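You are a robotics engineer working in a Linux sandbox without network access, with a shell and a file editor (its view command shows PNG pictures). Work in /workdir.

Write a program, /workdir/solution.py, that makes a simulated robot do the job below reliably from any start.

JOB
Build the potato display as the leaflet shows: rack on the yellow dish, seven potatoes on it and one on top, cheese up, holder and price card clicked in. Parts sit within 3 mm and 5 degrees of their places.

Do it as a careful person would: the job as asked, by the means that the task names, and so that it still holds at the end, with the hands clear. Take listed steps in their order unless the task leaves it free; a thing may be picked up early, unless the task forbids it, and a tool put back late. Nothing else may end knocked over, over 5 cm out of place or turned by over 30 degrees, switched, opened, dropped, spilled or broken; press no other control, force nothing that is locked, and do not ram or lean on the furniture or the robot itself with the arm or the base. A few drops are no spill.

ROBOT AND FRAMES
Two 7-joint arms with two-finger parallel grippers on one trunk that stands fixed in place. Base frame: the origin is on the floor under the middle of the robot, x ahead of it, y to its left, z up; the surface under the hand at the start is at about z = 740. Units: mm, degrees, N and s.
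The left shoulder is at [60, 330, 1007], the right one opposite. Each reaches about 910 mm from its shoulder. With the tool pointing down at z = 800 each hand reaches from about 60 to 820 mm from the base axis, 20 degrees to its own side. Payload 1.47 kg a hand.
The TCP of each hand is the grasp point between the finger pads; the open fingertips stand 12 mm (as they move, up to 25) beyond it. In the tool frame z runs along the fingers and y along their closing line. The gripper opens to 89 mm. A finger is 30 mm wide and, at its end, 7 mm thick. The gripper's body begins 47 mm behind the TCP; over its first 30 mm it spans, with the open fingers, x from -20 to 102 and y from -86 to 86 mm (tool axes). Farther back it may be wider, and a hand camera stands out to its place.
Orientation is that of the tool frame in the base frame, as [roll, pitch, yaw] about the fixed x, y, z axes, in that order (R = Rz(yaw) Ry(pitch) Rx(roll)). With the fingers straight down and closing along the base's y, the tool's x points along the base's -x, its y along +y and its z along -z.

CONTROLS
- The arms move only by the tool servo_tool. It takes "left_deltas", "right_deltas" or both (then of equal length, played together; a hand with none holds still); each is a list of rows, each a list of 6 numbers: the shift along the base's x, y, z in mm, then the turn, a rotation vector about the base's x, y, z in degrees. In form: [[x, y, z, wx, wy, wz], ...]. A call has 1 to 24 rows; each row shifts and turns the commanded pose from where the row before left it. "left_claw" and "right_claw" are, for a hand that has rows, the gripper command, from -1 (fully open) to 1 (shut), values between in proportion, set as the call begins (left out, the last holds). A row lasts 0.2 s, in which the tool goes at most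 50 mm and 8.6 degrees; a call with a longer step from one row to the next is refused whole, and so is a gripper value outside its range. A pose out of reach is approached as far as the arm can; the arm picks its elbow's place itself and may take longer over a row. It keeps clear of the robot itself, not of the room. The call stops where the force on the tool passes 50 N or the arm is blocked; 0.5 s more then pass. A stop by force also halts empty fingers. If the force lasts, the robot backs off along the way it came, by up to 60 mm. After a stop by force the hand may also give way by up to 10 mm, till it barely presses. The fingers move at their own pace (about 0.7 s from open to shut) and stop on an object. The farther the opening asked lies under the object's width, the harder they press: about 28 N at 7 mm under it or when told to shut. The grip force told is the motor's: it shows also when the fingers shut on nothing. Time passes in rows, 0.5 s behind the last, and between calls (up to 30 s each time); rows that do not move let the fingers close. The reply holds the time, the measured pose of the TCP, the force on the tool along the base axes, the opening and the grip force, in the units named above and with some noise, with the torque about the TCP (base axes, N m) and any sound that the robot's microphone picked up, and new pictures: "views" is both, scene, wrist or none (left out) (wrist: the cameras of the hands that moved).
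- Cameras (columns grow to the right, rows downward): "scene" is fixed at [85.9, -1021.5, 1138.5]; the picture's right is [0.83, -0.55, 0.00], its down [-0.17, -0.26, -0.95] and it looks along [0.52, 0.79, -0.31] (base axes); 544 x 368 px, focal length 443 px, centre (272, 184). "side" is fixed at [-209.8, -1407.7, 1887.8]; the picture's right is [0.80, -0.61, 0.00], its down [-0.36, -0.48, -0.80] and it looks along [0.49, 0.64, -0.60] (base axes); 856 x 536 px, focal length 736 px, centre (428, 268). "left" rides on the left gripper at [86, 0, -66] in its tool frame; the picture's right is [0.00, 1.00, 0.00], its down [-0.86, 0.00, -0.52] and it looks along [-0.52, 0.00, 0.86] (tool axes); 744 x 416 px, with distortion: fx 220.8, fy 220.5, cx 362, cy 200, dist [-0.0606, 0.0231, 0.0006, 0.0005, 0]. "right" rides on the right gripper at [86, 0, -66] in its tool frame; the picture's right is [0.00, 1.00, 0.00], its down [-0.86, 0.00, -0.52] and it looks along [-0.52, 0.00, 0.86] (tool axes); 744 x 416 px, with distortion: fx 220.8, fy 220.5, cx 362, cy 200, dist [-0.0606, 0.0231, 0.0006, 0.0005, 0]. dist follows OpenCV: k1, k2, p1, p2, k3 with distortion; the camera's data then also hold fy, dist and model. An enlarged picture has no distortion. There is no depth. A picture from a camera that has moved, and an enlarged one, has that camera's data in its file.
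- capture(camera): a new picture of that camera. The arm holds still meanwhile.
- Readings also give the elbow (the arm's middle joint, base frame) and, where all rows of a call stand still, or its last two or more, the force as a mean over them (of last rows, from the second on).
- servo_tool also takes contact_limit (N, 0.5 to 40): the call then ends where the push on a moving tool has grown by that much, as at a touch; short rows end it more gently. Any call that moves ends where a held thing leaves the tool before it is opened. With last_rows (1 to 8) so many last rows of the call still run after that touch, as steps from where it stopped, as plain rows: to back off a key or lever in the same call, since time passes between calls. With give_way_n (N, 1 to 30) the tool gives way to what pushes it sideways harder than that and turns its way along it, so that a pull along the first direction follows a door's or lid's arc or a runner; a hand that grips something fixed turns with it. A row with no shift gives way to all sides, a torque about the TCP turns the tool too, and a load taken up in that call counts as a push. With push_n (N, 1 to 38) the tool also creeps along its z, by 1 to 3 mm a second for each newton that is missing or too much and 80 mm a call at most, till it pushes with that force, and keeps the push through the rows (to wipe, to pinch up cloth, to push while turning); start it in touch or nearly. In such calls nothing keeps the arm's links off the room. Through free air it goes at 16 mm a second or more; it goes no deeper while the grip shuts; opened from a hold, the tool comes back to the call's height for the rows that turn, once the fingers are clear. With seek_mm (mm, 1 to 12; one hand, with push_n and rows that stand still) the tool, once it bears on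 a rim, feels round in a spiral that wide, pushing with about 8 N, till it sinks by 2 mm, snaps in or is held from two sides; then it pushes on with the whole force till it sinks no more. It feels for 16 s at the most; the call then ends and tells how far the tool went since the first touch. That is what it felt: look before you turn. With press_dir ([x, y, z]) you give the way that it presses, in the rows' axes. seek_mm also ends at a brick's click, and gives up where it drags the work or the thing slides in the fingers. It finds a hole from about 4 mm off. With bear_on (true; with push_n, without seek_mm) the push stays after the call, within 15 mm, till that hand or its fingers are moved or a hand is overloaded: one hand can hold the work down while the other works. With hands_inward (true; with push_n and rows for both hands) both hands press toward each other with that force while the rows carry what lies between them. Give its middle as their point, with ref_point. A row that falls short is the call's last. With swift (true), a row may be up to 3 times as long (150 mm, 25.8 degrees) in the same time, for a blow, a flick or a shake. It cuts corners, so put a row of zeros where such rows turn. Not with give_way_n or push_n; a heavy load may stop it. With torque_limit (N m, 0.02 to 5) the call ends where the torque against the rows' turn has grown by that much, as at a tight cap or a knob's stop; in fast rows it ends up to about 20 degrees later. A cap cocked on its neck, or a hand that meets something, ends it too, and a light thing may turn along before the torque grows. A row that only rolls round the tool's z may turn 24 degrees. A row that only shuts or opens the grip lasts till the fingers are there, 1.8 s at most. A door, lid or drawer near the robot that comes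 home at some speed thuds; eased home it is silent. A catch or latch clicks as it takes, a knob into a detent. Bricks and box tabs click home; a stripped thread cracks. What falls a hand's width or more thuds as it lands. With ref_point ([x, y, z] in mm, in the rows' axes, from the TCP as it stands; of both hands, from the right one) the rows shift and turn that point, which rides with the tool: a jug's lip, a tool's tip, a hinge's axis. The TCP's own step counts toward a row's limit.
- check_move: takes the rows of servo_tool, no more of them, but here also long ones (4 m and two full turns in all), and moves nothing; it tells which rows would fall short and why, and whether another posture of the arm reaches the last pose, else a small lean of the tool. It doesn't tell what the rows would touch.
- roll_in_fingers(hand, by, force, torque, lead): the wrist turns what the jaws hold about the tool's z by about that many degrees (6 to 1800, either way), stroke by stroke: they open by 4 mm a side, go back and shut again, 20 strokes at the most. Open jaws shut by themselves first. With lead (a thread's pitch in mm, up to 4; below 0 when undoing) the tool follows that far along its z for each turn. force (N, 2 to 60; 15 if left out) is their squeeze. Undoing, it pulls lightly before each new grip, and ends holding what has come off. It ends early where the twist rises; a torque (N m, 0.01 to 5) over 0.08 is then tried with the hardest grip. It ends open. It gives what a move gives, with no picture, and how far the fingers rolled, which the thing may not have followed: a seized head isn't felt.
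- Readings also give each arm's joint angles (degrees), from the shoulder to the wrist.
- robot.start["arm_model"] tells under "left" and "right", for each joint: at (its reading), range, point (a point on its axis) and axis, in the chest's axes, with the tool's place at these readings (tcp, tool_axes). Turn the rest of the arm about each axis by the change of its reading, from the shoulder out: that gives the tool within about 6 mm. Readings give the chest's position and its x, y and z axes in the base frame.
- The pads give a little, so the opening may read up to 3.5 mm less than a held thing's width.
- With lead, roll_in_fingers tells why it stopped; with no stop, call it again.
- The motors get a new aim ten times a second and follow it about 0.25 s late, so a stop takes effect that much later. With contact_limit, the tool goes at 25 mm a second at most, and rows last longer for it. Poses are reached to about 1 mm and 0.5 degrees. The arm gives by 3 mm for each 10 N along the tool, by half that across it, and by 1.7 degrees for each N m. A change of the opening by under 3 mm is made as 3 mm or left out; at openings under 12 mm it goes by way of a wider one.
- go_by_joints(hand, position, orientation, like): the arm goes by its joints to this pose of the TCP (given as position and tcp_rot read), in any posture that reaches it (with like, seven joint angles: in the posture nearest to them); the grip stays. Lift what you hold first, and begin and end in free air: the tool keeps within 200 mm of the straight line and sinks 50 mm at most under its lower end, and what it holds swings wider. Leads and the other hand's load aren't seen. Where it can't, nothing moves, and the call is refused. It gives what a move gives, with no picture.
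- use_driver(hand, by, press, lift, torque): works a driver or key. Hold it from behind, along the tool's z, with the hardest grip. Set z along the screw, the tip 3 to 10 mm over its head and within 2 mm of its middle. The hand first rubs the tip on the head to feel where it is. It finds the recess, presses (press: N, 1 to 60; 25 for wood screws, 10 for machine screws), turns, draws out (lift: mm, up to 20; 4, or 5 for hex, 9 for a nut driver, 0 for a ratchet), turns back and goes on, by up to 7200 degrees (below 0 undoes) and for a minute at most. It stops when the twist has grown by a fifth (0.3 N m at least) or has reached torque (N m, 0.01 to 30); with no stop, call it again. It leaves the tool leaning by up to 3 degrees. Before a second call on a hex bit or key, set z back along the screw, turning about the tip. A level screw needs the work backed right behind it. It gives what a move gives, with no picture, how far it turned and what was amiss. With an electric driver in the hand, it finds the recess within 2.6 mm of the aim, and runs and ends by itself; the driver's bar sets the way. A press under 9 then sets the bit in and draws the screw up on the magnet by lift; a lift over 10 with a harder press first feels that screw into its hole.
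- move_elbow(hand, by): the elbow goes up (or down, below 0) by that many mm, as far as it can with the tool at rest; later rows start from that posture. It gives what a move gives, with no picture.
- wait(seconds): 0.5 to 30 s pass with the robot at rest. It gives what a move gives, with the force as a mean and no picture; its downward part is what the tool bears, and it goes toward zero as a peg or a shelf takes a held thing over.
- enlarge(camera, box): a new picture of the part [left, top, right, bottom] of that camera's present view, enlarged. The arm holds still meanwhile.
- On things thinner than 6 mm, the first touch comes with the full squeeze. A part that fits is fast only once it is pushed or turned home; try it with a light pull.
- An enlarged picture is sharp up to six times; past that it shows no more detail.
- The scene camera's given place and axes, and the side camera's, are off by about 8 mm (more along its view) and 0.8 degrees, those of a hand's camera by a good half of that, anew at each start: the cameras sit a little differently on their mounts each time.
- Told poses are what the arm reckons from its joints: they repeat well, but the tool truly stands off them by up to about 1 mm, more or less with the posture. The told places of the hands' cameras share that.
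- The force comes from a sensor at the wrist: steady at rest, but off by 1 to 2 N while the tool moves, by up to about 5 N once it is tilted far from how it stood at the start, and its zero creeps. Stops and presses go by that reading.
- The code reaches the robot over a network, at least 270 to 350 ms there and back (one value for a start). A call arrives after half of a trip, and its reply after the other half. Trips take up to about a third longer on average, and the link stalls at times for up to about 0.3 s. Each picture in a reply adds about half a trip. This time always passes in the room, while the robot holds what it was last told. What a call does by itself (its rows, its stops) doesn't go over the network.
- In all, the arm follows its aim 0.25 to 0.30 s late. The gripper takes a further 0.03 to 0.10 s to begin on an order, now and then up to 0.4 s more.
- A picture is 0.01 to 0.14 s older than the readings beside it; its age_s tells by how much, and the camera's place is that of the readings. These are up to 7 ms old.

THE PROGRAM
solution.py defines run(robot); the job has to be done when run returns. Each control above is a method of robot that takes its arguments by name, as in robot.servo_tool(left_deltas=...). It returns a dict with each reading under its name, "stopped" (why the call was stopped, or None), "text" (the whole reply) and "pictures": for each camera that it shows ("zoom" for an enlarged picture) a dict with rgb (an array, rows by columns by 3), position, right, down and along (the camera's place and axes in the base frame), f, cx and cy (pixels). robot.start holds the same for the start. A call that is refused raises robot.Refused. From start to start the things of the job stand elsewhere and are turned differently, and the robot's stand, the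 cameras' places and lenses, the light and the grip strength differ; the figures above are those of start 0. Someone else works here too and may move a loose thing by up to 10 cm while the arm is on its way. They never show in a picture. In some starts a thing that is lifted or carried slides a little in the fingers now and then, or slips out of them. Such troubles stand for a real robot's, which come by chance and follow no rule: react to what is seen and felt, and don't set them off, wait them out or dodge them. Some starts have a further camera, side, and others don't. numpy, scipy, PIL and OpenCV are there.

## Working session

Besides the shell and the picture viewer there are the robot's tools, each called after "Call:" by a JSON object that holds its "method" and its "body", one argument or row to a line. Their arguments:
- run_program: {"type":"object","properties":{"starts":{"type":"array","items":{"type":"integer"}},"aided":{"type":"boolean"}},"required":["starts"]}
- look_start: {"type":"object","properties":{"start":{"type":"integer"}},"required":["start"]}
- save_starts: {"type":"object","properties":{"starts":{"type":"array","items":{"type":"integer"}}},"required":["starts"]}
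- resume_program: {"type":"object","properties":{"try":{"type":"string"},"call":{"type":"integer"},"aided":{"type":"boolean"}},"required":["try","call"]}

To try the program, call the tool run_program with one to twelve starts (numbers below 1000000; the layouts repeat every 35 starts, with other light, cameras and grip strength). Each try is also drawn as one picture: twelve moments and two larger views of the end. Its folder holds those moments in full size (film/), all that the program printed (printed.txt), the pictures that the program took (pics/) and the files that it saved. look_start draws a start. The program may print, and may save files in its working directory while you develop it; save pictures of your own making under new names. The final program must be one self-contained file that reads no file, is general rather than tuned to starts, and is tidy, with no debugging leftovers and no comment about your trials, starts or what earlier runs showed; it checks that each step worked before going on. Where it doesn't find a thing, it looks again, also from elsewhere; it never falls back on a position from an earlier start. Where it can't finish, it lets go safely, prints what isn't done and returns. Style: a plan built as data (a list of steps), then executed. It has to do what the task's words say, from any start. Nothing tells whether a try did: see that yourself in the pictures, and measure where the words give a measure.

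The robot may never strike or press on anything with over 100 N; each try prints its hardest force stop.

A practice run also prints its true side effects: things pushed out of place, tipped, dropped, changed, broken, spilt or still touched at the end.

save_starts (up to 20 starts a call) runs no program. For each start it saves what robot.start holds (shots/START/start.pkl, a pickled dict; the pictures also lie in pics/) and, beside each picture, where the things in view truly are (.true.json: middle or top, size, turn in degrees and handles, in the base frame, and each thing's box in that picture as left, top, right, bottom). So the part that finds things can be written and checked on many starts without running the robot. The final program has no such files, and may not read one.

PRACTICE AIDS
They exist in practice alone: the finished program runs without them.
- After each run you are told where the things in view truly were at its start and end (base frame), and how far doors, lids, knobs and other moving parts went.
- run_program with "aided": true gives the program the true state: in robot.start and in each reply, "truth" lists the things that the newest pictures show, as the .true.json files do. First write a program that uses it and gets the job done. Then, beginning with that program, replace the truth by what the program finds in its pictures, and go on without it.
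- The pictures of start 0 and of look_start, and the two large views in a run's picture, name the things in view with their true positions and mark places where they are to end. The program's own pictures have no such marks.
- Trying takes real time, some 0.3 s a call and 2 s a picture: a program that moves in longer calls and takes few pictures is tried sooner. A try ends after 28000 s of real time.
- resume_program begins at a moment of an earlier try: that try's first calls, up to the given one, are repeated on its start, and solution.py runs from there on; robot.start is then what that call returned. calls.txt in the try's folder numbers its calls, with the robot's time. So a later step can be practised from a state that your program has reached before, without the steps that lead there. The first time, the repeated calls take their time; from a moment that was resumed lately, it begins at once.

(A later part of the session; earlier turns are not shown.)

```bash
cd /workdir/dev; sed -n 1,470p p6_job.py
```

```text
# ---------------------------------------------------------------- the job

class Job:
    """What is known of the table, and for each step of the plan a way to do it and a way to check it."""

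    def __init__(self, robot):
        self.left, self.right = Hand(robot, 'left'), Hand(robot, 'right')
        self.height = 935
        self.dish = self.rack = self.rack_in_dish = self.block = self.holder = self.card = self.found = None
        self.dish_home = self.block_home = self.table_edge = None
        self.tray, self.rack_trim = None, np.zeros(2)
        self.calibrated, self.begun, self.filled, self.clicked = set(), set(), set(), set()
        self.clutter, self.missed, self.fallen = [], [], {}
        self.attempt = 0

    def close_enough(self, pose, place, shift, angle):
        """Whether a part sits on its place; the bounds widen a little with each attempt."""
        slack = 1 + 0.2 * min(self.attempt, 4)
        return pose is not None and apart(pose, place) < shift * slack and angle_between(pose, place) < angle * slack

    def park(self, hand):
        if apart(hand.aim, PARKING[hand.name]) > 5:
            hand.travel(PARKING[hand.name], self.height, width=None if hand.holds else OPEN)
        if hand.twist > 35 and not hand.holds:
            with contextlib.suppress(hand.robot.Refused):
                hand.swing(hand.pose)

    def make_ready(self, hand):
        """Gets the other hand out of the way, and this arm out of a twisted posture."""
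        self.park(self.left if hand is self.right else self.right)
        if hand.twist > 70 and not hand.holds:
            self.park(hand)

    # ---- looking for things

    def look_from(self, pose):
        """Brings the right hand to a viewpoint, no lower than clears the display."""
        self.make_ready(self.right)
        self.right.travel(self.right.aloft(pose, self.height), self.height)

    def candidates(self, known, spot, farthest, nearest=330):
        """Where a thing was last seen, and then where wide pictures from several viewpoints suggest that it is."""
        def in_bounds(x, y):
            return x > nearest and y < self.tray[1, 3] and norm((x, y) - self.right.shoulder[:2]) < farthest

        if known is not None:
            yield known
        for eye, tilt in VIEWPOINTS:
            self.look_from(self.right.eye_at(eye, 0, tilt))
            poses = [pose for pose in spot(self.right.picture()) if in_bounds(*pose[:2, 3])]
            yield from [pose for k, pose in enumerate(poses) if all(apart(pose, other) > 30 for other in poses[:k])][:2]

    def overhead(self, pose, height, half):
        self.look_from(self.right.eye_over(pose[:3, 3], height))
        return self.right.close_up(pose[:3, 3], half)

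    def find_dish(self):
        """Measures the dish from above and returns the picture."""
        for guess in self.candidates(self.dish, spot_dish, 790):
            for _ in range(3):
                view = self.overhead(guess, 310, 165)
                dish = see_dish(view, guess)
                if dish is None:
                    break
                if apart(dish, guess) < 12:
                    self.dish = dish
                    return view
                guess = dish
        raise Trouble('the dish is not to be seen')

    def find_rack_on_dish(self):
        """The rack as it lies on the dish, or None."""
        view, rack = self.find_dish(), None
        if self.rack_in_dish is not None:
            rack = see_rack(view, nearby(self.dish @ self.rack_in_dish, x=(4, 2), y=(4, 2)), count_cells=False)
        if rack is None:
            rack = see_rack(view, nearby(self.dish @ RACK_SEAT, x=(12, 2), y=(12, 2), yaw=(6, 1.5)))
        if rack is None or rack[2, 3] < RIM_Z - 15:
            return None
        self.rack, self.rack_in_dish = rack, inv(self.dish) @ rack
        return rack

    def confirm_rack(self, view, free=AXES, model=RACK):
        """Measures the rack again in a picture; it must not have moved."""
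        rack = see_rack(view, nearby(self.rack, x=(4, 2), y=(4, 2)), free, False, model)
        need(rack is not None and apart(rack, self.rack) < 3 and angle_between(rack, self.rack) < 2.5,
             'the rack is not where it was')
        self.rack = rack

    def find_loose_rack(self):
        """The rack on the table or, if it has been taken up before, askew on the dish."""
        for height in (RACK_Z, RIM_Z + 4) if 'rack' in self.begun else (RACK_Z,):
            for guess in self.candidates(None, lambda view: spot_rack(view, height), 790):
                rack = see_lying_rack(self.overhead(guess, 330, 185), guess)
                if rack is not None:
                    self.table_edge = self.table_edge or rack[1, 3] - 140
                    return rack
        raise Trouble('the rack is not to be seen')

    def find_block(self):
        """Measures the block from above and returns the picture."""
        for guess in self.candidates(self.block, spot_block, 990):
            self.look_from(self.right.eye_at(apply(guess, (0, -120, 360)), 0, 30))
            view = self.right.close_up(shifted(guess, z=35)[:3, 3], 135)
            block = see_block(view, guess)
            if block is not None:
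                self.block = block
                return view
        raise Trouble('the block is not to be seen')

    def potato_near(self, hand, guess, radius=30):
        return see_potato(hand.close_up(guess[:3, 3], radius + 20), any_way_up(guess), radius)[0]

    def near_leaflet(self, points):
        """Whether any of the points comes near the leaflet that leans behind the tray."""
        return (points[:, 0] - self.tray[0, 3] - 0.35 * (points[:, 2] - 827)).max() > 180

    def fallen_potato(self, hand, blob):
        """The ways that a yellow thing may lie: on its side if its cheese shows from any side, else face down."""
        for facing in hand.bearing(blob) + np.array([150, 90, 30, -30, -90, -150]):
            poses = [hand.eye_on(blob[:3, 3], 270, facing, tilt) for tilt in (-8, 0, 10, 20)]
            poses = [pose for pose in poses
                     if hand.stretch(pose) < REACH and not self.near_leaflet(apply(pose, CAMERA_CORNERS))]
            if poses:
                hand.travel(poses[0], poses[0][2, 3])
                guesses = (tipped(blob, tilt, facing + np.arange(-45, 46, 15)) for tilt in (74, 90, 50))
                potato = see_potato(hand.close_up(blob[:3, 3] - (0, 0, 15), 50), guesses, 25)[0]
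                if potato is not None:
                    return [potato]
        hand.travel(hand.eye_over(blob[:3, 3], 230), self.height)
        return see_face_down(hand.close_up(blob[:3, 3] - (0, 0, 28), 60), blob)

    def misses(self, pose):
        """How often the fingers have failed to take a potato there."""
        return sum(apart(pose, other) < 25 for other in self.missed)

    def neighbours(self, hand, blob, blobs):
        """What lies round a yellow thing; those close by are measured, or else taken to fill a circle."""
        others = []
        for other in (other for other in blobs if other is not blob):
            seen = self.potato_near(hand, other) if apart(other, blob) < 80 else other
            others += [seen] if seen is not None and tilt_of(seen) < 15 else [other, other @ level(0, 0, 0, 90)]
        return others

    def spare_among(self, hand, blobs):
        """The potatoes among yellow things, the easy ones first, each with what lies round it."""
        def bother(blob):
            crowding = sum(apart(other, blob) < 80 for other in blobs)
            return self.misses(blob), crowding, norm(blob[:3, 3] - self.right.shoulder)

        doubtful = []
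        for blob in sorted(blobs, key=bother):
            potato = self.potato_near(hand, blob)
            if potato is None or not stands(potato):
                doubtful.append(blob)
            elif potato[2, 3] < blob[2, 3] + 45:
                yield potato, self.neighbours(hand, blob, blobs)
        for blob in doubtful:
            hand = min(self.left, self.right, key=lambda hand: hand.stretch(blob @ tool((0, 0, 0), 0)))
            self.make_ready(hand)
            ways = self.fallen_potato(hand, blob)
            others = self.neighbours(hand, blob, blobs) if ways else []
            yield from ((potato, others) for potato in ways)

    def yellow_things(self, hand, eye, tilt):
        """What may be potatoes beside the dish, as seen from one viewpoint."""
        self.make_ready(hand)
        hand.travel(hand.eye_at(eye, 0, tilt), self.height, width=OPEN)
        return [blob for blob in spot_potatoes(hand.picture(), POTATO_Z)
                if norm(blob[:2, 3] - eye[:2]) < 380 and not self.behind_dish(blob, eye)
                and (self.block is None or apart(blob, self.block) > 135)]

    def behind_dish(self, blob, eye):
        """Whether the line of sight to a yellow thing meets the dish or what lies on it."""
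        if self.dish is None:
            return False
        part = (RIM_Z + 45 - blob[2, 3]) / (eye[2] - blob[2, 3])
        return beyond_rim(self.dish, line(blob[:3, 3], blob[:3, 3] + part * (eye - blob[:3, 3]), 4)).min() < 5

    def tray_known(self):
        return self.tray is not None

    def look_for_tray(self):
        blobs = self.yellow_things(self.left, LOOKOUTS[self.attempt % len(LOOKOUTS)], 31)
        self.tray = need(find_tray([blob for blob in blobs if 300 < blob[0, 3] < 790]), 'the potatoes are not to be seen')

    def loose_potatoes(self):
        """Potatoes beside the dish, from one viewpoint after another."""
        def in_bounds(blob):
            x, y = blob[:2, 3] - self.tray[:2, 3]
            return -345 < x < 170 and -560 < y < 220

        views = [(self.left, apply(self.tray, eye), 18) for eye in TRAY_VIEWS]
        views += [(self.right, *view) for view in VIEWPOINTS]
        for count, (hand, eye, tilt) in enumerate(views):
            blobs = list(filter(in_bounds, self.yellow_things(hand, eye, tilt)))
            self.clutter = blobs + (self.clutter if count else [])
            yield from self.spare_among(hand, blobs)

    def stray_potatoes(self):
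        """Potatoes on the rack that fill no place, beginning with one that has just missed its own."""
        seated = [self.place(other) for other in self.filled]
        if self.found is not None:
            yield self.found, seated
        blobs = [blob for blob in spot_potatoes(self.find_dish(), self.place('middle')[2, 3])
                 if beyond_rim(self.dish, blob[:3, 3]) < 0 and all(apart(blob, place) > 30 for place in seated)]
        for potato, others in self.spare_among(self.right, blobs):
            yield potato, others + seated

    # ---- the cameras

    def camera_known(self, name):
        return name in self.calibrated

    def calibrate(self, name):
        """Finds how a hand's camera sits on its mount by looking at one potato from five sides."""
        def viewpoints(potato):
            return [hand.eye_on(potato[:3, 3], distance, hand.bearing(potato) / 2 + facing, tilt) @ level(0, side, 0)
                    for facing, tilt, distance, side in CALIBRATION_VIEWS]

        hand, bound = self.left if name == 'left' else self.right, REACH + 40 + 15 * self.attempt
        suitable = (upright(potato, POTATO_Z) for potato, _ in self.loose_potatoes()
                    if tilt_of(potato) < 10 and max(map(hand.stretch, viewpoints(potato))) < bound)
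        potato = need(next(itertools.islice(suitable, self.attempt // 2, None), None), 'no potato is within reach')
        self.make_ready(hand)
        sightings = []
        for pose in viewpoints(potato):
            hand.travel(hand.in_reach(pose), 900 if sightings else self.height)
            view = hand.close_up(potato[:3, 3], 55)
            seen, points, pixels = see_potato(view, [any_way_round(potato)], 35)
            if seen is not None:
                potato = upright(seen, POTATO_Z)
                sightings.append((view, points, pixels))
        need(len(sightings) >= 4, 'the potato was not seen from enough sides')
        mount, _, misfit = solve_mount(sightings, potato)
        need(misfit < 0.3, 'the pictures of the potato disagree')
        hand.mount = mount
        self.calibrated.add(name)

    # ---- the dish and the rack

    def card_tilts(self, rack):
        """The tilts of the hand with which it can bring the card to the holder of a rack."""
        seat = shifted(rack @ HOLDER_SEAT @ CARD_SEAT, z=22)
        return [tilt for tilt in (25, 35, 45, 55) if self.right.stretch(card_grip(seat, tilt)) <= REACH + 3]

    def within_reach(self, dish):
        """Whether the right hand reaches every place of the display with the dish at a pose."""
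        rack = dish @ RACK_SEAT
        hovers = [rack @ tool((x, y, z + 40), 0) for x, y, z in PLACES.values()]
        return bool(self.card_tilts(rack)) and all(self.right.stretch(hover) <= REACH + 8 for hover in hovers)

    def dish_in_reach(self):
        self.find_dish()
        return self.within_reach(self.dish)

    def draw_dish(self):
        """Hooks two fingertips into the dish and draws it toward the robot."""
        hand, dish = self.right, self.dish
        self.dish_home = dish if self.dish_home is None else self.dish_home
        ways = (way for way in range(0, 200, 2) if self.within_reach(dish @ level(0, 3 - way, 0)))
        way = need(next(ways, None), 'the dish is too far off')
        hook = dish @ tool((0, -90, -14), 90)
        hand.travel(shifted(hook, z=45), self.height, width=50)
        need(hand.push(hook, 5, 8), 'the fingers met the dish on their way in')
        need(hand.push(dish @ tool((0, -HOOK_REACH - way, -14), 90), 5, 25), 'the dish sticks')
        self.dish = dish @ level(0, -way, 0)
        hand.go(self.dish @ tool((0, -90, -14), 90), step=10)
        hand.rise(self.height, width=OPEN)

    def rack_sits(self):
        self.found = self.find_rack_on_dish() if 'rack' in self.begun else None
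        return self.close_enough(self.found, self.dish @ RACK_SEAT, 1.0, 1.0) and self.found[2, 3] < self.dish[2, 3] + 6.5

    def choose_tab(self, rack, seat):
        """The tab and the side to hold the rack by, so that the arm is at ease at both ends of the way."""
        def strain(choice):
            grips = [shifted(tab_grip(pose, *choice), z=40) for pose in (rack, seat)]
            return sum(max(0, self.right.stretch(grip) - 600) * 3 + 0.05 * self.right.stretch(grip)
                       + max(0, self.right.wrist_turn(grip) - 130) for grip in grips)

        return sorted(itertools.product((1, -1), (1, -1)), key=strain)[self.attempt // 3 % 2]

    def set_rack(self):
        """Sets the rack on the dish; after a near miss the aim is trimmed by most of that miss."""
        hand, seat, self.rack_in_dish = self.right, self.dish @ RACK_SEAT, None
        if self.found is not None and apart(self.found, seat) < 3:
            self.rack_trim += 0.8 * (seat - self.found)[:2, 3]
        seat = shifted(seat, *self.rack_trim)
        if not hand.holds:
            rack = self.find_loose_rack() if self.found is None else self.found
            grip = tab_grip(rack, *self.choose_tab(rack, seat))
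            hand.travel(shifted(grip, z=40), self.height, width=30)
            again = see_rack(hand.picture(), nearby(rack, x=(4, 2), y=(4, 2)), FLAT, count_cells=False)
            need(again is not None and apart(again, rack) < 3, 'the rack is not where it was')
            need(hand.push(grip, 5, 8), 'the fingers met the rack on their way down')
            hand.take(rack, 0.8, 3.5, 'rack')
            self.begun.add('rack')
        centre = hand.load[:3, 3]
        near = apart(hand.source, seat) < 30 and angle_between(hand.source, seat) < 10
        height = hand.carrying_to(seat)[2, 3] + 32 if near else self.height
        hand.rise(height, step=20)
        hand.go(hand.under(hand.carrying_to(seat), height), step=30, spin=7, pivot=centre)
        hand.go(shifted(hand.carrying_to(seat), z=32), step=15, pivot=centre)
        for rise in (12, 3):
            view = hand.picture()
            need(dish_still_at(view, self.dish) or self.attempt > 2, 'the dish is not where it was')
            hand.seen_holding(see_rack(view, hand.slid((6, 1.5), (10, 1.25)), count_cells=False), 'rack')
            hand.settle(shifted(hand.carrying_to(seat), z=rise))
        hand.push(shifted(hand.carrying_to(seat), z=-1.5), 1, 6)
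        hand.let_go(14)
        hand.rise(self.height, step=20)
        hand.let_go(OPEN)

    # ---- the potatoes

    def place(self, name):
        return upright(self.rack) @ level(*PLACES[name])

    def potato_sits(self, name):
        self.found = None
        self.filled.discard(name)
        if name in self.begun and not self.right.holds:
            need(self.find_rack_on_dish(), 'the rack is not seen on the dish')
            potato = self.potato_near(self.right, self.place(name))
            if potato is not None and (name != 'top' or potato[2, 3] > self.place(name)[2, 3] - 15):
                self.found = potato
        if self.close_enough(self.found, self.place(name), 1.5, 2.5):
            self.filled.add(name)
        return name in self.filled

    def room_for(self, hand, pose, width, others):
        """Whether a hand reaches a pose from above and keeps clear of potatoes, dish, leaflet and pouches there."""
        plumb, half, beside_dish = tool(pose[:3, 3], facing_of(pose)), width / 2, pose[2, 3] < RIM_Z
        fingers = apply(plumb, [(x, side * (half + out), 0) for x in (-15, 0, 15) for side in (-1, 1) for out in (0, 9)])
        knuckles = apply(plumb, [(x, side * (half + 25), 0) for x in (-15, 15) for side in (-1, 1)])
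        camera = apply(pose, CAMERA_CORNERS)
        balls = ([(*apply(other, (0, 0, -20)), 32) for other in others + list(map(self.place, self.filled))]
                 + [(*point, 0) for point in apply(self.dish, DISH[::4, :3])])
        hemmed_in = beside_dish and (beyond_rim(self.dish, np.r_[knuckles, camera]).min() < 2 or self.near_leaflet(camera)
                                     or camera[:, 1].max() > self.tray[1, 3] + 215)
        return (hand.stretch(shifted(pose, z=45)) < REACH + (-15 if beside_dish else 10) and hand.wrist_turn(pose) < 160
                and clear_of(others, fingers) and hand.clearance(pose, np.array(balls)) > -12 and not hemmed_in)

    def take_potato(self, potato, grip):
        """Looks at a potato once more from just above it, and takes it."""
        hand, hold = grip.hand, tool((0, 0, 0), grip.spin, grip.tilt)
        self.make_ready(hand)
        hand.travel(shifted(stance(potato) @ hold, z=55), self.height, width=grip.width)
        if stands(potato) or (grip.spin == 0 and tilt_of(potato) < 120):
            seen = see_potato(hand.close_up(potato[:3, 3], 42), [leaning(potato)], 22)[0]
            need(seen is not None and apart(seen, potato) < 10, 'the potato is not where it was')
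            potato = seen
        hand.settle(shifted(stance(potato) @ hold, z=25 if stands(potato) else 45))
        need(hand.push(stance(potato) @ hold, 5, 6), 'the fingers met something on their way down')
        hand.take(potato, 47, grip.width - 7, 'potato')

    def free_spot(self, hand, potato, held_at, others):
        """A tool pose that sets a potato down, as upright as may be, where there is room and the right hand reaches."""
        def release(spot, facing):
            poses = (tool(spot, facing, tilt) for tilt in range(-10, 46 if tilt_of(potato) < 120 else 61, 5))
            return min(poses, key=lambda pose: tilt_of(pose @ load))

        load, facings = inv(held_at) @ potato, [0, 30, -30, 60, -60, 90, -90]
        if stands(potato):
            facings = facing_of(held_at) - wrap(yaw_of(potato), 180) + np.array([0, 180, 90, -90])
        others = others + [blob for blob in self.clutter if apart(blob, potato) > 30]
        spots = [spot for spot in apply(self.tray, [(x, y, POTATO_GRIP[2]) for x, y in FREE_SPOTS])
                 if all(norm(spot[:2] - other[:2, 3]) > 82 for other in others) and beyond_rim(self.dish, spot) > 75
                 and self.right.stretch(tool(spot + (0, 0, 45), 0)) < REACH - 20]
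        poses = (release(spot, facing) for spot in spots for facing in facings)
        return next((pose for pose in poses if self.room_for(hand, pose, 80, others)), None)

    def move_aside(self, hand, others):
        """Sets the potato in a hand down on a free spot."""
        pose = need(self.free_spot(hand, hand.source, hand.pose, others), 'there is no free spot')
        short = hand.source[2, 3] < RIM_Z and apart(pose, hand.aim) < 260 and stands(hand.source)
        hand.travel(shifted(pose, z=55), 860 if short else self.height - 20, step=30)
        hand.push(shifted(pose, z=-16), 5, 3)
        need(hand.holds, 'the potato has left the fingers')
        if hand.pose[2, 3] > pose[2, 3] + 10:
            return self.move_aside(hand, others + [level(*pose[:3, 3])])
        hand.let_go(hand.load_width + 12)
        hand.go(shifted(hand.aim, z=45), step=15)

    def goes_straight_on(self, potato, grip):
        """Whether a grip holds a potato so that it can be set on the rack."""
        return grip.hand is self.right and grip.spin % 180 == 0 and grip.tilt == 0 and tilt_of(potato) < 15

    def grips_for(self, potato, others):
        """The grips that there is room for and that lead on, less those that have failed twice."""
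        def serves(grip):
            pose = stance(potato) @ tool((0, 0, 0), grip.spin, grip.tilt)
            return self.room_for(grip.hand, pose, grip.width, others) and (
                self.goes_straight_on(potato, grip) or self.free_spot(grip.hand, potato, pose, others) is not None)

        return itertools.islice(filter(serves, potato_grips(potato, self.left, self.right)), self.misses(potato) // 2, None)

    def fetch_potato(self, name):
        """Takes a potato across its width in the right hand; one that cannot be taken so is first moved aside."""
        for _ in range(10):
            strays = self.stray_potatoes() if name in self.begun else []
            choices = ((potato, others, grip) for potato, others in itertools.chain(strays, self.loose_potatoes())
                       for grip in self.grips_for(potato, others))
            potato, others, grip = need(next(choices, None), 'no potato is to be had')
            self.found = None
            self.missed.append(potato)
            self.take_potato(potato, grip)
            self.missed.pop()
            if self.goes_straight_on(potato, grip):
                return
            self.move_aside(grip.hand, others)
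        raise Trouble('no potato comes to lie where the right hand can take it')

    def set_potato(self, name):
        """Carries a potato over its place, measures it and the rack there, and sets it down."""
        hand = self.right
        if not hand.holds:
            self.fetch_potato(name)
        self.begun.add(name)
        hand.travel(shifted(hand.carrying_to(self.place(name)), z=45), self.height - 20, step=30)
        need(hand.holds, 'the potato has left the fingers')
        self.confirm_rack(hand.picture())
        expected = hand.pose @ hand.load
        hand.seen_holding(see_potato(hand.close_up(expected[:3, 3], 38), [leaning(expected)], 14)[0], 'potato')
        need(hand.push(shifted(hand.carrying_to(self.place(name)), z=10), 5, 4), 'something lies in the potato\'s way')
        hand.settle(shifted(hand.carrying_to(self.place(name)), z=4))
        hand.push(shifted(hand.carrying_to(self.place(name)), z=-1.5), 1.5, 3)
        hand.let_go(62)
        hand.go(shifted(hand.aim, z=45), step=15)

    # ---- the block

    def card_tilt(self, card):
        """The tilt that serves best for taking a card and setting it in, and how far taking it stretches the arm."""
        tilts = self.card_tilts(self.rack) or [55]
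        return min((self.right.stretch(shifted(card_grip(card, tilt), z=50)), tilt) for tilt in tilts)[::-1]

    def handy(self, block, margin=0):
        """Whether the right hand reaches holder and card with the block at a pose."""
        holder = shifted(stem_grip(block @ HOLDER_STAND, 30), z=50)
        return max(self.card_tilt(block @ CARD_STAND)[1], self.right.stretch(holder)) <= REACH - margin

    def block_in_reach(self):
        self.found = self.find_block()
        return self.handy(self.block, 0 if self.block_home is None else -4)

    def take_holder(self, holder, tilt):
        """Takes the standing holder by its stem, after a last look at it."""
        hand = self.right
        grip = stem_grip(holder, tilt)
        hand.travel(holder @ level(0, -32, 12) @ inv(holder) @ grip, self.height, width=44)
        guesses = nearby(holder, x=(9, 1.5), y=(9, 1.5))
        view = hand.picture()
        seen = see_outline([(view, holder_model(view, holder, 26), lightness)], guesses, FLAT, least=0.4)
        need(seen is not None and apart(seen, holder) < 6, 'the holder is not where it was')
        need(hand.push(grip, 5, 8), 'the fingers met something on their way to the holder')
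        hand.take(holder, 9, 14, 'holder')

    def leave_holder(self):
        """Lets go of the stem and backs out from under the bar."""
        hand = self.right
        away = upright(hand.aim @ hand.load)[:3, :3] @ (0, -28, 14)
        hand.let_go(36)
        hand.go(shifted(hand.aim, *away), step=10)
        hand.rise(self.height, step=25)
        hand.let_go(OPEN)
```

```bash
cd /workdir/dev; sed -n 470,920p p6_job.py; cat p7_plan.py
```

```text
    def display(self):
        """Balls that cover what stands up from the rack."""
        potatoes = [(x, y, z - 18, 32) for x, y, z in map(PLACES.get, self.filled)]
        return placed(self.rack, RACK_BALLS + potatoes + ([] if self.holder is None else SIGN_BALLS))

    def room_along(self, stroke):
        """How far the right hand stays from the display along some poses, and above the first and the last."""
        display = self.display()
        above = [shifted(pose, z=rise) for pose in (stroke[0], stroke[-1]) for rise in range(40, 241, 40)]
        return min(self.right.clearance(pose, display) for pose in [*stroke, *above])

    def right_bound(self):
        """How far to the right the table is known to go, by where the rack and the block have lain."""
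        return min(self.table_edge, apply(self.block, BLOCK_ENDS)[:, 1].min())

    def block_goal(self, grip):
        """Where to draw the block to; if it can be, to where the sign will leave room for shoving it back."""
        hand, display, edge, sign = self.right, self.display(), self.right_bound(), placed(self.rack, SIGN_BALLS)

        def room_at(pose):
            return min(beyond_rim(self.dish, apply(pose, BLOCK_AND_HAND[:, :3])).min(),
                       apply(pose, BLOCK_ENDS)[:, 1].min() - edge + 40,
                       hand.clearance(pose @ level(0, -28, 0) @ grip, display) + 15)

        def serves(pose, margin, room):
            return self.handy(pose, margin) and hand.clearance(shove_on_block(hand, pose, pose)[0], sign) > room

        goals = (plan_draw(self.block, lambda pose: serves(pose, margin, room), room_at)
                 for margin, room in ((24, 20), (24, -np.inf), (10, -np.inf)))
        return need(next((goal for goal in goals if goal is not None), None), 'there is no room to draw the block')

    def draw_block(self):
        """Draws the block nearer by the holder's stem, in two pulls where the first needs a flat hand."""
        hand, block = self.right, self.block
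        grip = inv(block) @ hand.easiest([stem_grip(block @ HOLDER_STAND, tilt) for tilt in (30, 45, 60)], REACH - 10)
        way = arc(block, self.block_goal(grip), 8)
        if tilt_of(grip) < 145:
            near = [hand.stretch(stem_grip(pose @ HOLDER_STAND, 30)) < 590 for pose in way] + [True]
            way = way[:near.index(True) + 1]
        holder = need(see_standing_holder(self.found, block), 'the holder is not seen in the block')
        self.take_holder(holder, 180 - tilt_of(grip))
        self.block_home = block if self.block_home is None else self.block_home
        grip = inv(block) @ hand.aim
        moved = hand.follow([pose @ grip for pose in way], contact_limit=15)
        self.block = upright(hand.aim @ inv(grip), BLOCK_Z)
        self.leave_holder()
        need(moved, 'the block sticks')

    def shove(self, way, width):
        """Pushes a thing with two fingertips that bear on its near side."""
        hand = self.right
        hand.travel(shifted(way[0], z=45), self.height, width=width)
        need(hand.push(way[0], 5, 6), 'the fingers met something on their way down')
        hand.follow(way[1:], contact_limit=30)
        hand.go(shifted(hand.aim, *turn('z', facing_of(hand.aim)) @ (-15, 0, 10)), step=10)
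        hand.rise(self.height, width=OPEN)

    def block_back(self):
        if self.block_home is None:
            return True
        self.find_block()
        return (apart(self.block, self.block_home) < 35 + 2 * self.attempt
                and angle_between(self.block, self.block_home) < 20)

    def return_block(self):
        """Shoves the block as near to its home as lets the hand stay clear of the display, or else drags it."""
        def cost(home):
            crowding = max(0, 45 - self.room_along(shove_on_block(self.right, self.block, home)))
            return apart(home, self.block_home) + angle_between(home, self.block_home) + 4 * crowding

        home = min(nearby(self.block_home, x=(18, 18), y=(18, 18), yaw=(12, 6)), key=cost)
        aside, ahead, _ = apply(inv(self.block), home[:3, 3])
        way = shove_on_block(self.right, self.block, home)
        if ahead > abs(aside) / 2 and self.room_along(way) > 5:
            self.shove(way, OPEN)
        else:
            home = self.block_home @ level(0, -15, 0)
            spots = drag_spots(self.block, home)
            self.drag(apply(self.block, spots), apply(home, spots))
        self.block = home

    def dish_back(self):
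        return self.dish_home is None or (self.find_dish() and apart(self.dish, self.dish_home) < 35)

    def return_dish(self):
        self.shove(plan_shove(self.right, self.dish, self.dish_home, (0, -DISH_HALF - 16, -6), (30,)), 60)
        self.dish = self.dish_home

    # ---- the holder and the card

    def push_home(self, goal, force, feeling):
        """Pushes what is held down, feeling for its mouth if asked; True where it snaps in or withstands a pull."""
        hand = self.right
        if hand.push(shifted(goal, z=-5), 1.5, force) and not hand.heard_snap and hand.read('contact_force')[2] < 3:
            hand.push(shifted(goal, z=-14), 1.5, force)
        if feeling and not hand.heard_snap and hand.pose[2, 3] > goal[2, 3] + 4 and hand.holds:
            hand.send([[0] * 6] * 2, push_n=force, seek_mm=4, press_dir=[0, 0, -1])
            hand.aim = hand.pose
        return hand.heard_snap or (hand.pose[2, 3] < goal[2, 3] + 4 and hand.is_fast())

    def click_in(self, name, seat, line_up, depth, force):
        """Clicks what is held into its seat; while it is above the mouth, the cameras line it up first."""
        hand = self.right
        hand.heard_snap = False
        self.begun.add(name)
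        for attempt in range(4):
            if (hand.aim @ hand.load)[2, 3] > seat()[2, 3] + depth:
                line_up(depth)
            goal = hand.carrying_to(seat())
            if hand.heard_snap or self.push_home(goal, force, feeling=attempt > 0):
                self.clicked.add(name)
                return
            need(hand.holds, f'the {name} has left the fingers')
            hand.go(shifted(hand.aim, z=goal[2, 3] + depth + 9 - hand.aim[2, 3]), step=5)
        raise Trouble(f'the {name} does not click in')

    def is_home(self, name, pose, seat, shift, angle):
        return name in self.clicked and self.close_enough(pose, seat, shift, angle) and pose[2, 3] < seat[2, 3] + 3

    def holder_seat(self):
        return upright(self.rack) @ HOLDER_SEAT

    def holder_sits(self):
        if 'holder' not in self.begun or self.right.holds:
            return False
        need(self.find_rack_on_dish(), 'the rack is not seen on the dish')
        seat = self.holder_seat()
        for height in (170, 240):
            self.holder = see_set_holder(self.overhead(seat @ level(0, 0, 125), height, 60), seat)
            if self.holder is not None:
                break
        return self.is_home('holder', self.holder, seat, 4, 4)

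    def line_up_holder(self, depth):
        """Measures the holder in the fingers where its grey tip shows against a potato, and brings it over the socket."""
        hand = self.right
        for _ in range(3):
            hand.go(hand.carrying_to(self.place('back right') @ level(0, 6, 18)), step=15)
            expected = hand.pose @ hand.load
            wide, close = hand.picture(), hand.close_up(expected[:3, 3], 30)
            looks = [(wide, bar_model(wide, expected), blackness), (close, tip_model(close, expected), greyness)]
            hand.seen_holding(see_outline(looks, hand.slid((6, 1.5), (10, 1)), AXES, least=0.4), 'holder')
            hand.go(shifted(hand.carrying_to(self.holder_seat()), z=58), step=15)
            hand.settle(shifted(hand.carrying_to(self.holder_seat()), z=depth + 6))
            wide, expected = hand.picture(), hand.pose @ hand.load
            self.confirm_rack(wide, FLAT, RACK_REAR)
            look = wide, bar_model(wide, expected), blackness
            again = see_outline([look], hand.slid((6, 1.5), (0, 1)), ('y', 'z'), least=0.4)
            if again is not None and norm(again[:3, 3] - expected[:3, 3]) < 1.3:
                break
            hand.go(shifted(hand.aim, z=28), step=15)

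    def bring_holder(self):
        """Takes the holder from the block, or from where it has fallen, and carries it over the rack."""
        hand = self.right
        if not hand.holds:
            need(self.find_rack_on_dish(), 'the rack is not seen on the dish')
            standing = see_standing_holder(self.find_block(), self.block)
            if standing is None:
                self.pick_up_holder()
            else:
                self.take_holder(standing, 30)
            hand.go(shifted(hand.aim, z=35), step=8)
        over = hand.carrying_to(self.place('back right'))
        hand.travel(shifted(over, z=25), over[2, 3] + 44, step=30)

    def set_holder(self):
        """Clicks the holder into the rack; one that already stands in the socket is taken there."""
        if self.holder is None or self.right.holds:
            self.bring_holder()
        else:
            self.take_holder(self.holder, 30)
        self.height = 990
        self.click_in('holder', self.holder_seat, self.line_up_holder, SOCKET[2], 16)
        self.leave_holder()

    def watch_sign(self):
        """A picture of the holder's bar and the card from the left hand."""
        bar = apply(self.holder, (0, 0, 150))
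        toward = self.left.bearing(self.holder) + 12
        eyes = [self.left.eye_at(bar - turn('z', toward) @ (back, 0, -130), toward + 188, -15)
                for back in range(280, 540, 20)]
        pose = self.left.easiest(eyes, REACH - 30)
        if apart(self.left.aim, pose) > 10:
            if not self.right.holds:
                self.park(self.right)
            self.left.travel(pose, self.height)
        return self.left.close_up(bar, 75)

    def bar_in(self, view, box):
        """The holder as the left hand sees it."""
        look = view, holder_model(view, self.holder, 95, box), lightness
        guesses = nearby(self.holder, x=(9, 1.5), z=(9, 1.5))
        return need(see_outline([look], guesses, UPRIGHT), 'the holder is not where it was')

    def card_seat(self):
        return self.holder @ CARD_SEAT

    def line_up_card(self, depth):
        """Measures the card against the bar in one picture, so that what the left arm is off drops out."""
        hand, seat = self.right, self.card_seat()
        for _ in range(4):
            hand.pause()
            view = self.watch_sign()
            bar = self.bar_in(view, BAR)
            card = see_card_at_bar(view, bar, hand.slid((10, 2), (12, 1.5)), (0, 55))
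            hand.seen_holding(None if card is None else self.holder @ inv(bar) @ card, 'card')
            hover = shifted(hand.carrying_to(seat), z=depth + 15)
            lined_up = apart(hand.pose @ hand.load, seat) < 0.6 and angle_between(hand.pose, hover) < 0.8
            hand.settle(hover)
            if lined_up:
                break

    def card_sits(self):
        if 'card' not in self.begun or self.right.holds:
            return False
        view = self.watch_sign()
        bar = self.bar_in(view, BAR_FRONT)
        card = see_card_at_bar(view, bar, nearby(bar @ CARD_SEAT, x=(4, 2), z=(12, 2), pitch=(6, 3)), (18, 71))
        self.card = None if card is None else self.holder @ inv(bar) @ card
        return self.is_home('card', self.card, self.card_seat(), 2.5, 3)

    def take_card(self, card):
        """Takes a standing card by its upper edge; if it stands in the block, after a last look at that."""
        hand = self.right
        grip = card_grip(card, self.card_tilt(card)[0])
        hand.travel(shifted(grip, z=35), self.height, width=24)
        if card[2, 3] < BLOCK_Z:
            view = hand.picture()
            edges = block_model(view, self.block)
            look = view, edges[edges[:, 0] < 0], woodiness
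            block = see_outline([look], nearby(self.block, x=(9, 3), y=(9, 3)), FLAT, gap=3, least=0.3)
            need(block is not None and apart(block, self.block) < 8, 'the block is not where it was')
        hand.settle(shifted(grip, z=25))
        need(hand.push(grip, 5, 4), 'the fingers met the card on their way down')
        hand.take(card, 0.8, 3.5, 'card')

    def bring_card(self):
        """Takes the card from the block, or from where it has fallen, and carries it over the holder."""
        hand = self.right
        if not hand.holds:
            standing = see_standing_card(self.find_block(), self.block)
            if (standing is None or tilt_of(standing) > 1) and self.find_fallen('card'):
                self.pick_up_card()
            else:
                self.take_card(need(standing, 'the card is not to be seen'))
                hand.go(shifted(hand.aim, z=45), step=8)
        above = shifted(self.card_seat(), z=30)
        if apart(hand.aim @ hand.load, above) > 60:
            besides = [hand.carrying_to(above @ level(130, -back, 0)) for back in range(0, 121, 30)]
            beside = hand.easiest(besides, REACH - 10)
            hand.rise(beside[2, 3], step=25)
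            hand.go(beside, step=30)
        hand.go(hand.carrying_to(above), step=20)

    def set_card(self):
        """Clicks the card into the holder; one that already stands in the slot is taken there."""
        hand = self.right
        if self.card is None or hand.holds:
            self.bring_card()
        else:
            self.take_card(self.card)
        self.height = 1045
        self.click_in('card', self.card_seat, self.line_up_card, BAR[1][2] - CARD_SEAT[2, 3], 10)
        hand.let_go(30)
        hand.go(shifted(hand.aim, *self.holder[:3, :3] @ (50, -5, 40)), step=15)
        hand.let_go(OPEN)

    # ---- a holder or card that has fallen

    def find_fallen(self, name):
        """Whether the holder or the card is found lying on the table; the search begins where it was last left."""
        def spot(view):
            poses = spot_holder(view) if name == 'holder' else spot_cards(view, self.block)
            return [pose for pose in poses
                    if beyond_rim(self.dish, pose[:3, 3]) > 0 and pose[1, 3] > self.right_bound() - 160]

        see = see_lying_holder if name == 'holder' else see_lying_card
        for guess in self.candidates(self.fallen.get(name), spot, 920, 215):
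            self.fallen[name] = see(self.overhead(guess, 330, 110), guess, self.block)
            if self.fallen[name] is not None:
                self.block_home = self.block if self.block_home is None else self.block_home
                return True
        return False

    def room_on_table(self, pose):
        """How much room the right hand has with its fingertips down on the table; below zero where it cannot go."""
        hand, fingers = self.right, apply(pose, list(itertools.product((-15, 15), (-24, 0, 24), (25, 10))))
        balls = np.r_[self.display(), placed(self.block, BLOCK_BALLS)]
        return min(beyond_block(self.block, fingers).min(), hand.clearance(pose, balls),
                   REACH + 8 - hand.stretch(shifted(pose, z=20)), 160 - hand.wrist_turn(pose))

    def take_lying_holder(self, grip):
        """Lowers the open fingers astride the holder till they touch, and shuts them just above that."""
        hand = self.right
        hand.travel(hand.under(grip, grip[2, 3] + 40), self.height, width=32)
        hand.settle(hand.aim)
        need(not hand.push(shifted(grip, z=-6), 3, 3), 'the fingers do not find the table')
        hand.settle(shifted(hand.pose, z=0.8))
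        lying = upright(self.fallen['holder'], TABLE_Z + 4 + hand.pose[2, 3] - grip[2, 3])
        hand.take(lying @ HOLDER_LYING, 8, 19, 'holder')

    def pick_up_holder(self):
        """Takes a fallen holder by its neck; one that cannot be taken so is first laid where it can."""
        def room_at(lying):
            parts = apply(lying, [(-49, 0, 0), (49, 0, 0), (0, -123, 0)])
            grips = neck_grip(lying), hand.carrying_to(lying @ HOLDER_LYING)
            room = min(beyond_block(self.block, parts).min() - 10, beyond_rim(self.dish, parts).min() - 10,
                       parts[:, 1].min() - self.right_bound() + 40, *map(self.room_on_table, grips))
            strain = sum(0.05 * hand.wrist_turn(grip) + 0.1 * max(0, 380 - hand.stretch(grip)) for grip in grips)
            return min(room, 20) - strain

        hand = self.right
        for _ in range(4):
            need(self.find_fallen('holder'), 'the holder is not to be seen')
            lying = self.fallen['holder']
            if tilt_of(lying) < 5 and lying[2, 3] < TABLE_Z + 12 and self.room_on_table(neck_grip(lying)) > 5:
                self.take_lying_holder(neck_grip(lying))
                hand.source = self.block @ HOLDER_STAND
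                return
            grips = [grip for grip in lying_grips(lying) if self.room_on_table(grip) > -10]
            need(len(grips) > 0, 'the holder has fallen out of reach')
            grips.sort(key=lambda grip: -min(self.room_on_table(grip), 8))
            self.take_lying_holder(grips[self.attempt % len(grips)])
            goal = max((level(x, y, TABLE_Z + 5, yaw) for x, y in OPEN_GROUND for yaw in range(-240, 1, 20)), key=room_at)
            hand.travel(shifted(hand.carrying_to(goal @ HOLDER_LYING), z=30), 900, step=25)
            hand.push(shifted(hand.aim, z=-35), 3, 3)
            self.fallen['holder'] = goal
            hand.let_go(32)
            hand.withdraw(self.height)
        raise Trouble('the holder does not come to lie where it can be taken')

    def drag(self, spots, goals, spin=0):
        """Presses the fingertips on the first spot that it can drag to its goal; parted ones also turn the thing."""
        def feasible(stroke):
            return max(map(hand.stretch, stroke)) < REACH + 8 and self.room_along(stroke) > 5

        hand = self.right
        facing = hand.bearing(level(*spots[0]))
        manners = ((0, spin), (0, 0), (20, 0), (35, 0), (50, 0))
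        strokes = ((fingertips_on(spot, facing + aside - twirl / 2, tilt),
                    fingertips_on(goal, facing + aside + twirl / 2, tilt))
                   for spot, goal in zip(spots, goals) for tilt, twirl in manners for aside in (0, -30, 30, -60, 60))
        start, end = need(next(filter(feasible, strokes), None), 'what is to be dragged lies out of reach')
        hand.travel(hand.under(start, start[2, 3] + 25), self.height, width=20 if spin else 0)
        need(not hand.push(shifted(start, z=-10), 3, 3), 'the fingers find nothing to drag')
        end[2, 3] = hand.aim[2, 3]
        hand.follow(hand.path(end, 5, 4, (0, 0, 0)), push_n=8, press_dir=[0, 0, -1], contact_limit=20)
        hand.aim = hand.pose
        hand.withdraw(self.height)

    def drag_card(self, card, stop, spin):
        """Drags the card toward a stop; it follows most of the way and part of the turn."""
        def bother(spot):
            return 0.002 * spot @ way - min(beyond_block(self.block, spot), 50)

        way = (stop - card[:3, 3]) * (1, 1, 0)
        way *= min(1.1, 110 / norm(way))
        spots = [spot for radius in (16, 28) for spot in sorted(apply(card, ring((0, 0, 1), radius)), key=bother)]
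        self.drag(spots, spots + way, np.clip(spin / 0.6, -90, 90))
        self.fallen['card'] = shifted(card, *0.8 * way)

    def free_card(self, card):
        """Drags the block from under a card that leans on it."""
        along, uphill = apply(inv(self.block), card[:3, 3])[0], -card[:3, 2] * (1, 1, 0) / norm(card[:2, 2])
        spots = apply(self.block, [(x, 0, 0) for x in sorted(range(-100, 101, 10), key=abs) if abs(x - along) > 80])
        self.drag(spots, spots + 28 * uphill)
        self.block = shifted(self.block, *25 * uphill)
        self.find_block()

    def pinch_card(self, card, tilt, edge):
        """Takes a card that juts over the table's front edge by its faces, with a level hand."""
        hand, card = self.right, upright(card, TABLE_Z + 2) @ CARD_LYING
        grip = card_grip(card, tilt)
        foremost = apply(inv(edge) @ grip, [(15, 0, 25), (-15, 0, 25)])[:, 0].max()
        grip = shifted(grip, *edge[:3, 0] * min(0, -3 - foremost))
        upper, lower = edge @ tool((100, 0, 260), -90), grip @ level(0, 0, -30)
        hand.travel(upper, self.height, width=24)
        posture = list(hand.read('joint angles'))
        try:
            hand.swing(shifted(lower, z=200), LEVEL_POSTURE)
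            hand.go(lower, step=15)
            hand.settle(lower)
            need(hand.push(grip, 4, 4), 'the fingers met something on their way to the card')
            hand.take(card, 0.8, 3.5, 'card')
            hand.source = self.block @ CARD_STAND
        finally:
            hand.withdraw(TABLE_Z + 200)
            hand.swing(upper, posture)

    def pick_up_card(self):
        """Drags a fallen card to the table's front edge, turning it on the way, and takes it there."""
        def room_at(points):
            return np.min([beyond_block(self.block, points) - 62, beyond_rim(self.dish, points) - 100,
                           points[:, 1] - rightmost, 865 - norm(points[:, :2] - hand.shoulder[:2], axis=1)], 0)

        hand, tilt = self.right, min(self.card_tilts(self.rack), default=55)
        hand.travel(hand.eye_at(EDGE_VIEW, 0, 0), self.height, width=OPEN)
        edge = need(see_table_edge(hand.picture()), 'the table\'s edge is not to be seen')
        rightmost = min(edge[1, 3], self.right_bound()) - 20
        for _ in range(25):
            card = self.fallen['card']
            x, y, _ = apply(inv(edge), card[:3, 3])
            spin = wrap(yaw_of(edge) + 120 - tilt - yaw_of(card))
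            if tilt_of(card) > 10 and beyond_block(self.block, card[:3, 3]) < 55:
                self.free_card(card)
            elif x > 160 or abs(y) > 20 or abs(spin) > (15 if x < 60 else 8):
                lane, corners = apply(edge, (210 if x < 140 else 100, 0, 0)), apply(self.block, ROUND_BLOCK)
                self.drag_card(card, plan_route(upright(card, TABLE_Z)[:3, 3], lane, corners, room_at), spin)
            elif x > 14:
                self.drag_card(card, apply(edge, (max(10, x / 4), 0, 0)), spin)
            else:
                return self.pinch_card(card, tilt, edge)
            need(self.find_fallen('card'), 'the card is not to be seen')
        raise Trouble('the card does not come to the table\'s edge')

    # ---- ending a step

    def hands_clear(self):
        return all(not hand.holds and apart(hand.aim, PARKING[hand.name]) < 5 for hand in (self.left, self.right))

    def clear_hands(self):
        self.recover()
        self.park(self.left)
        self.park(self.right)

    def put_back(self, hand):
        """Sets what a hand holds down where it was taken; what is fast stays where it is."""
        if not hand.is_fast():
            source = hand.carrying_to(hand.source)
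            hand.travel(hand.under(source, source[2, 3] + 40), self.height)
            hand.push(shifted(source, z=-1), 3, 5)
            need(hand.pose[2, 3] < source[2, 3] + 5, 'something is in the way')
        hand.let_go(hand.load_width + 14)

    def recover(self, for_good=False):
        """Puts what is held back and raises both hands; for good, what cannot be put back is set down where it is."""
        for hand in (self.left, self.right):
            hand.ease_off()
            if hand.holds:
                with contextlib.suppress(Trouble):
                    self.put_back(hand)
            if hand.holds and for_good:
                hand.push(shifted(hand.aim, z=TABLE_Z + 25 - hand.aim[2, 3]), 5, 3)
                hand.let_go(hand.load_width + 14)
            if not hand.holds and (hand.load is not None or hand.read('width') < 10):
                hand.let_go(hand.read('width') + 20)
            hand.withdraw(self.height)
            if not hand.holds:
                hand.let_go(OPEN)


# ---------------------------------------------------------------- the plan

Step = collections.namedtuple('Step', 'name check action details tidying', defaults=((), False))

LOWER_PLACES = [name for name in PLACES if name != 'top']
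PLAN = [
    Step('potatoes found', Job.tray_known, Job.look_for_tray),
    *(Step(f'{name} camera calibrated', Job.camera_known, Job.calibrate, (name,)) for name in ('left', 'right')),
    Step('dish within reach', Job.dish_in_reach, Job.draw_dish),
    Step('rack on the dish', Job.rack_sits, Job.set_rack),
    Step('block within reach', Job.block_in_reach, Job.draw_block),
    *(Step(f'{name} potato on the rack', Job.potato_sits, Job.set_potato, (name,)) for name in LOWER_PLACES),
    *(Step(f'{name} potato still in place', Job.potato_sits, Job.set_potato, (name,)) for name in LOWER_PLACES[:-1]),
    Step('potato on top', Job.potato_sits, Job.set_potato, ('top',)),
    Step('block still within reach', Job.block_in_reach, Job.draw_block),
    Step('holder clicked in', Job.holder_sits, Job.set_holder),
    Step('price card clicked in', Job.card_sits, Job.set_card),
    Step('block back in its place', Job.block_back, Job.return_block, tidying=True),
    Step('dish back in its place', Job.dish_back, Job.return_dish, tidying=True),
    Step('hands clear', Job.hands_clear, Job.clear_hands, tidying=True),
]


def carry_out(job, step, troubles):
    """Acts and checks until a step has worked or its attempts are spent."""
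    for attempt in range(ATTEMPTS + 1):
        job.attempt = max(0, attempt - 1)
        try:
            if step.check(job, *step.details):
                return True
            if attempt < ATTEMPTS:
                step.action(job, *step.details)
        except troubles as trouble:
            print(f'{step.name}: {trouble}')
            with contextlib.suppress(*troubles):
                job.recover()
    with contextlib.suppress(*troubles):
        job.recover(for_good=True)
    return False


def run(robot):
    job, troubles, undone = Job(robot), (Trouble, robot.Refused, ValueError, cv2.error), []
    for step in PLAN:
        if (undone and not step.tidying) or not carry_out(job, step, troubles):
            undone.append(step.name)
    print('Not done: ' + '; '.join(undone) if undone else 'The potato display is built.')
```

```bash
cd /workdir/dev; cat lib.py; cat margins.py; ls ../runs | tr '\n' ' ' | cut -c1-3000; ls ../runs/057_start245 | grep finddish | head -30
```

```text
import glob as _g, os as _o
for _f in sorted(_g.glob(_o.path.dirname(_o.path.abspath(__file__))+'/p[0-9]*_*.py')): exec(compile(open(_f).read(),_f,'exec'))
from util import load, sheet, truth
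from PIL import Image
import time, json, glob, os
np.set_printoptions(suppress=True,linewidth=170,precision=2)
def tr(p,name,near=None):
    T=[t for t in (p.get('truth') or []) if t['name']==name]
    if near is not None: T.sort(key=lambda t:np.hypot(*(np.array(t['centre'][:2])-near[:2])))
    return T[0] if T else None
def tcp_of(p): return frame(Rotation.from_euler('xyz',p['rot'],degrees=True).as_matrix(),p['tcp'])
def draw(view,pts,im=None,col=(0,255,0),k=1):
    if im is None: im=cv2.resize(view.rgb.astype('u1'),None,fx=k,fy=k,interpolation=cv2.INTER_CUBIC)
    for u,v in (view.project(np.reshape(pts,(-1,3)))+0.5)*k-0.5:
        if -5<u<5000 and -5<v<5000: cv2.circle(im,(int(u*16),int(v*16)),14,col,-1,cv2.LINE_AA,4)
    return im
def lv(f):
    p=load(f); return p,View(p,np.array(p['h_'+p['cam']]['mount']) if 'cam' in p else np.eye(4))
def show(P): return 'None' if P is None else '(%.1f %.1f %.1f yaw %.1f tilt %.1f)' % (*P[:3, 3], yaw_of(P), tilt_of(P))
def brief(t): return None if t is None else (t['centre'], t['yaw'], t['tilt'])
def pics(run,n): return sorted(glob.glob(f'../runs/{run}/*{n}*.json'))
_M={}
def mount9(s):
    """rough mount for run 009 from potato pictures and the truth"""
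    if s not in _M:
        S=[]
        for f in pics(f'009_start{s}','pot?_[ad]'):
            p=load(f); v=View(p); T=tcp_of(p); t=tr(p,'cheese potato',T[:3,3])
            if t is None or np.hypot(*(np.array(t['centre'][:2])-T[:2,3]))>8: continue
            c=np.array(t['centre'])+[0,0,21]; P,pts,seen=see_potato(v,any_way_round(level(*c)),30)
            if P is not None: S.append((v,apply(level(*c,t['yaw'])@level(0.6,1.4,0),pts),seen))
        r=least_squares(lambda x:np.r_[np.concatenate([(v.project(X,v.told@twist(x))-u).ravel()/4 for v,X,u in S]),x[3:]*8],np.zeros(6))
        _M[s]=twist(r.x)
    return _M[s]
def l9(s,n):
    p=load(f'../runs/009_start{s}/{n}'); return p,View(p,mount9(s))
def grid(files,out,cols=2,w=744):
    ims=[Image.open(f).convert('RGB') for f in files]
    ims=[i.resize((w,int(i.height*w/i.width))) for i in ims]
    h=max(i.height for i in ims); rows=(len(ims)+cols-1)//cols
    S=Image.new('RGB',(cols*w,rows*h))
    for k,i in enumerate(ims): S.paste(i,((k%cols)*w,(k//cols)*h))
    S.save(out)
import re,glob,sys,collections,numpy as np
np.set_printoptions(suppress=True,linewidth=170,precision=2)
pat=sys.argv[1] if len(sys.argv)>1 else '0[45]*'
S=collections.defaultdict(list)
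for log in sorted(glob.glob(f'../runs/{pat}/log.txt')):
    run=log.split('/')[2]; prev=None; k=0
    for l in open(log):
        m=re.match(r'\s+(\d+)_(\w+) (see_\w+) (None|\(.*?\)) ([-\d.]+)',l)
        if not m: continue
        k=k+1 if prev==(m[1],m[3]) else 0; prev=(m[1],m[3])
        S[(m[2],m[3],k)].append((float(m[5]),m[4]!='None',run,m[1]))
for key in sorted(S):
    A=S[key]; ok=[a for a in A if a[1]]; no=[a for a in A if not a[1]]
    if len(A)<8: continue
    print('%-22s %-16s %d'%key,'ok %4d'%len(ok),np.percentile([a[0] for a in ok],[0,2,10,50]) if ok else '','| none %d'%len(no),'in %d runs'%len({a[2] for a in no}),np.percentile([a[0] for a in no],[50,90,100]) if no else '')
002_start10 003_start0 004_start0 005_start0 006_start0 007_start0 008_start0 009_start1 009_start10 009_start11 009_start12 009_start2 009_start3 009_start4 009_start5 009_start6 009_start7 009_start8 009_start9 010_start15 010_start2 010_start7 011_start0 012_start0 013_start0 013_start2 014_start0 015_start12 015_start2 015_start5 015_start6 016_start2 017_start1 017_start10 017_start12 017_start14 017_start4 017_start5 017_start6 017_start7 018_start37 018_start38 018_start40 018_start42 018_start44 018_start50 018_start52 018_start53 019_start53 020_start53 021_start53 022_start53 023_start70 023_start72 023_start73 023_start78 023_start81 023_start83 023_start86 023_start89 024_start72 025_start107 025_start110 025_start113 025_start116 025_start121 025_start123 026_start140 026_start142 026_start144 026_start146 026_start148 026_start150 026_start152 026_start154 027_start53 028_start53 029_start53 030_start53 031_start53 032_start53 033_start70 034_start53 035_start70 036_start70 037_start70 038_start53 039_start53 040_start53 041_start53 042_start70 043_start175 043_start176 043_start177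 043_start178 043_start179 043_start180 043_start181 043_start182 043_start183 043_start184 044_start185 044_start186 044_start187 044_start188 044_start189 044_start190 044_start191 044_start192 044_start193 044_start194 045_start186 046_start192 046_start210 046_start211 046_start212 046_start213 046_start214 046_start215 046_start216 046_start217 046_start218 047_start192 048_start192 049_start219 049_start220 049_start221 049_start222 049_start223 049_start224 049_start225 049_start226 049_start227 049_start228 050_start20 050_start21 050_start22 050_start23 050_start24 050_start25 050_start26 050_start27 050_start28 050_start29 051_start24 052_start24 053_start55 053_start56 053_start57 053_start58 053_start59 053_start61 053_start62 053_start63 053_start64 053_start94 054_start59 055_start125 055_start126 055_start127 055_start128 055_start141 055_start143 055_start145 055_start147 055_start149 055_start151 055_start153 055_start55 056_start125 057_start245 057_start246 057_start247 057_start248 057_start249 057_start250 057_start251 057_start252 057_start253 057_start254 057_start255 057_start256 
016_finddish_rw.json
016_finddish_rw.png
017_finddish_rz.json
017_finddish_rz.png
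018_finddish_rz.json
018_finddish_rz.png
024_finddish_rz.json
024_finddish_rz.png
028_finddish_rz.json
028_finddish_rz.png
038_finddish_rz.json
038_finddish_rz.png
045_finddish_rz.json
045_finddish_rz.png
052_finddish_rz.json
052_finddish_rz.png
062_finddish_rz.json
062_finddish_rz.png
072_finddish_rz.json
072_finddish_rz.png
082_finddish_rz.json
082_finddish_rz.png
092_finddish_rz.json
092_finddish_rz.png
093_finddish_rw.json
093_finddish_rw.png
094_finddish_rz.json
094_finddish_rz.png
095_finddish_rz.json
095_finddish_rz.png
```

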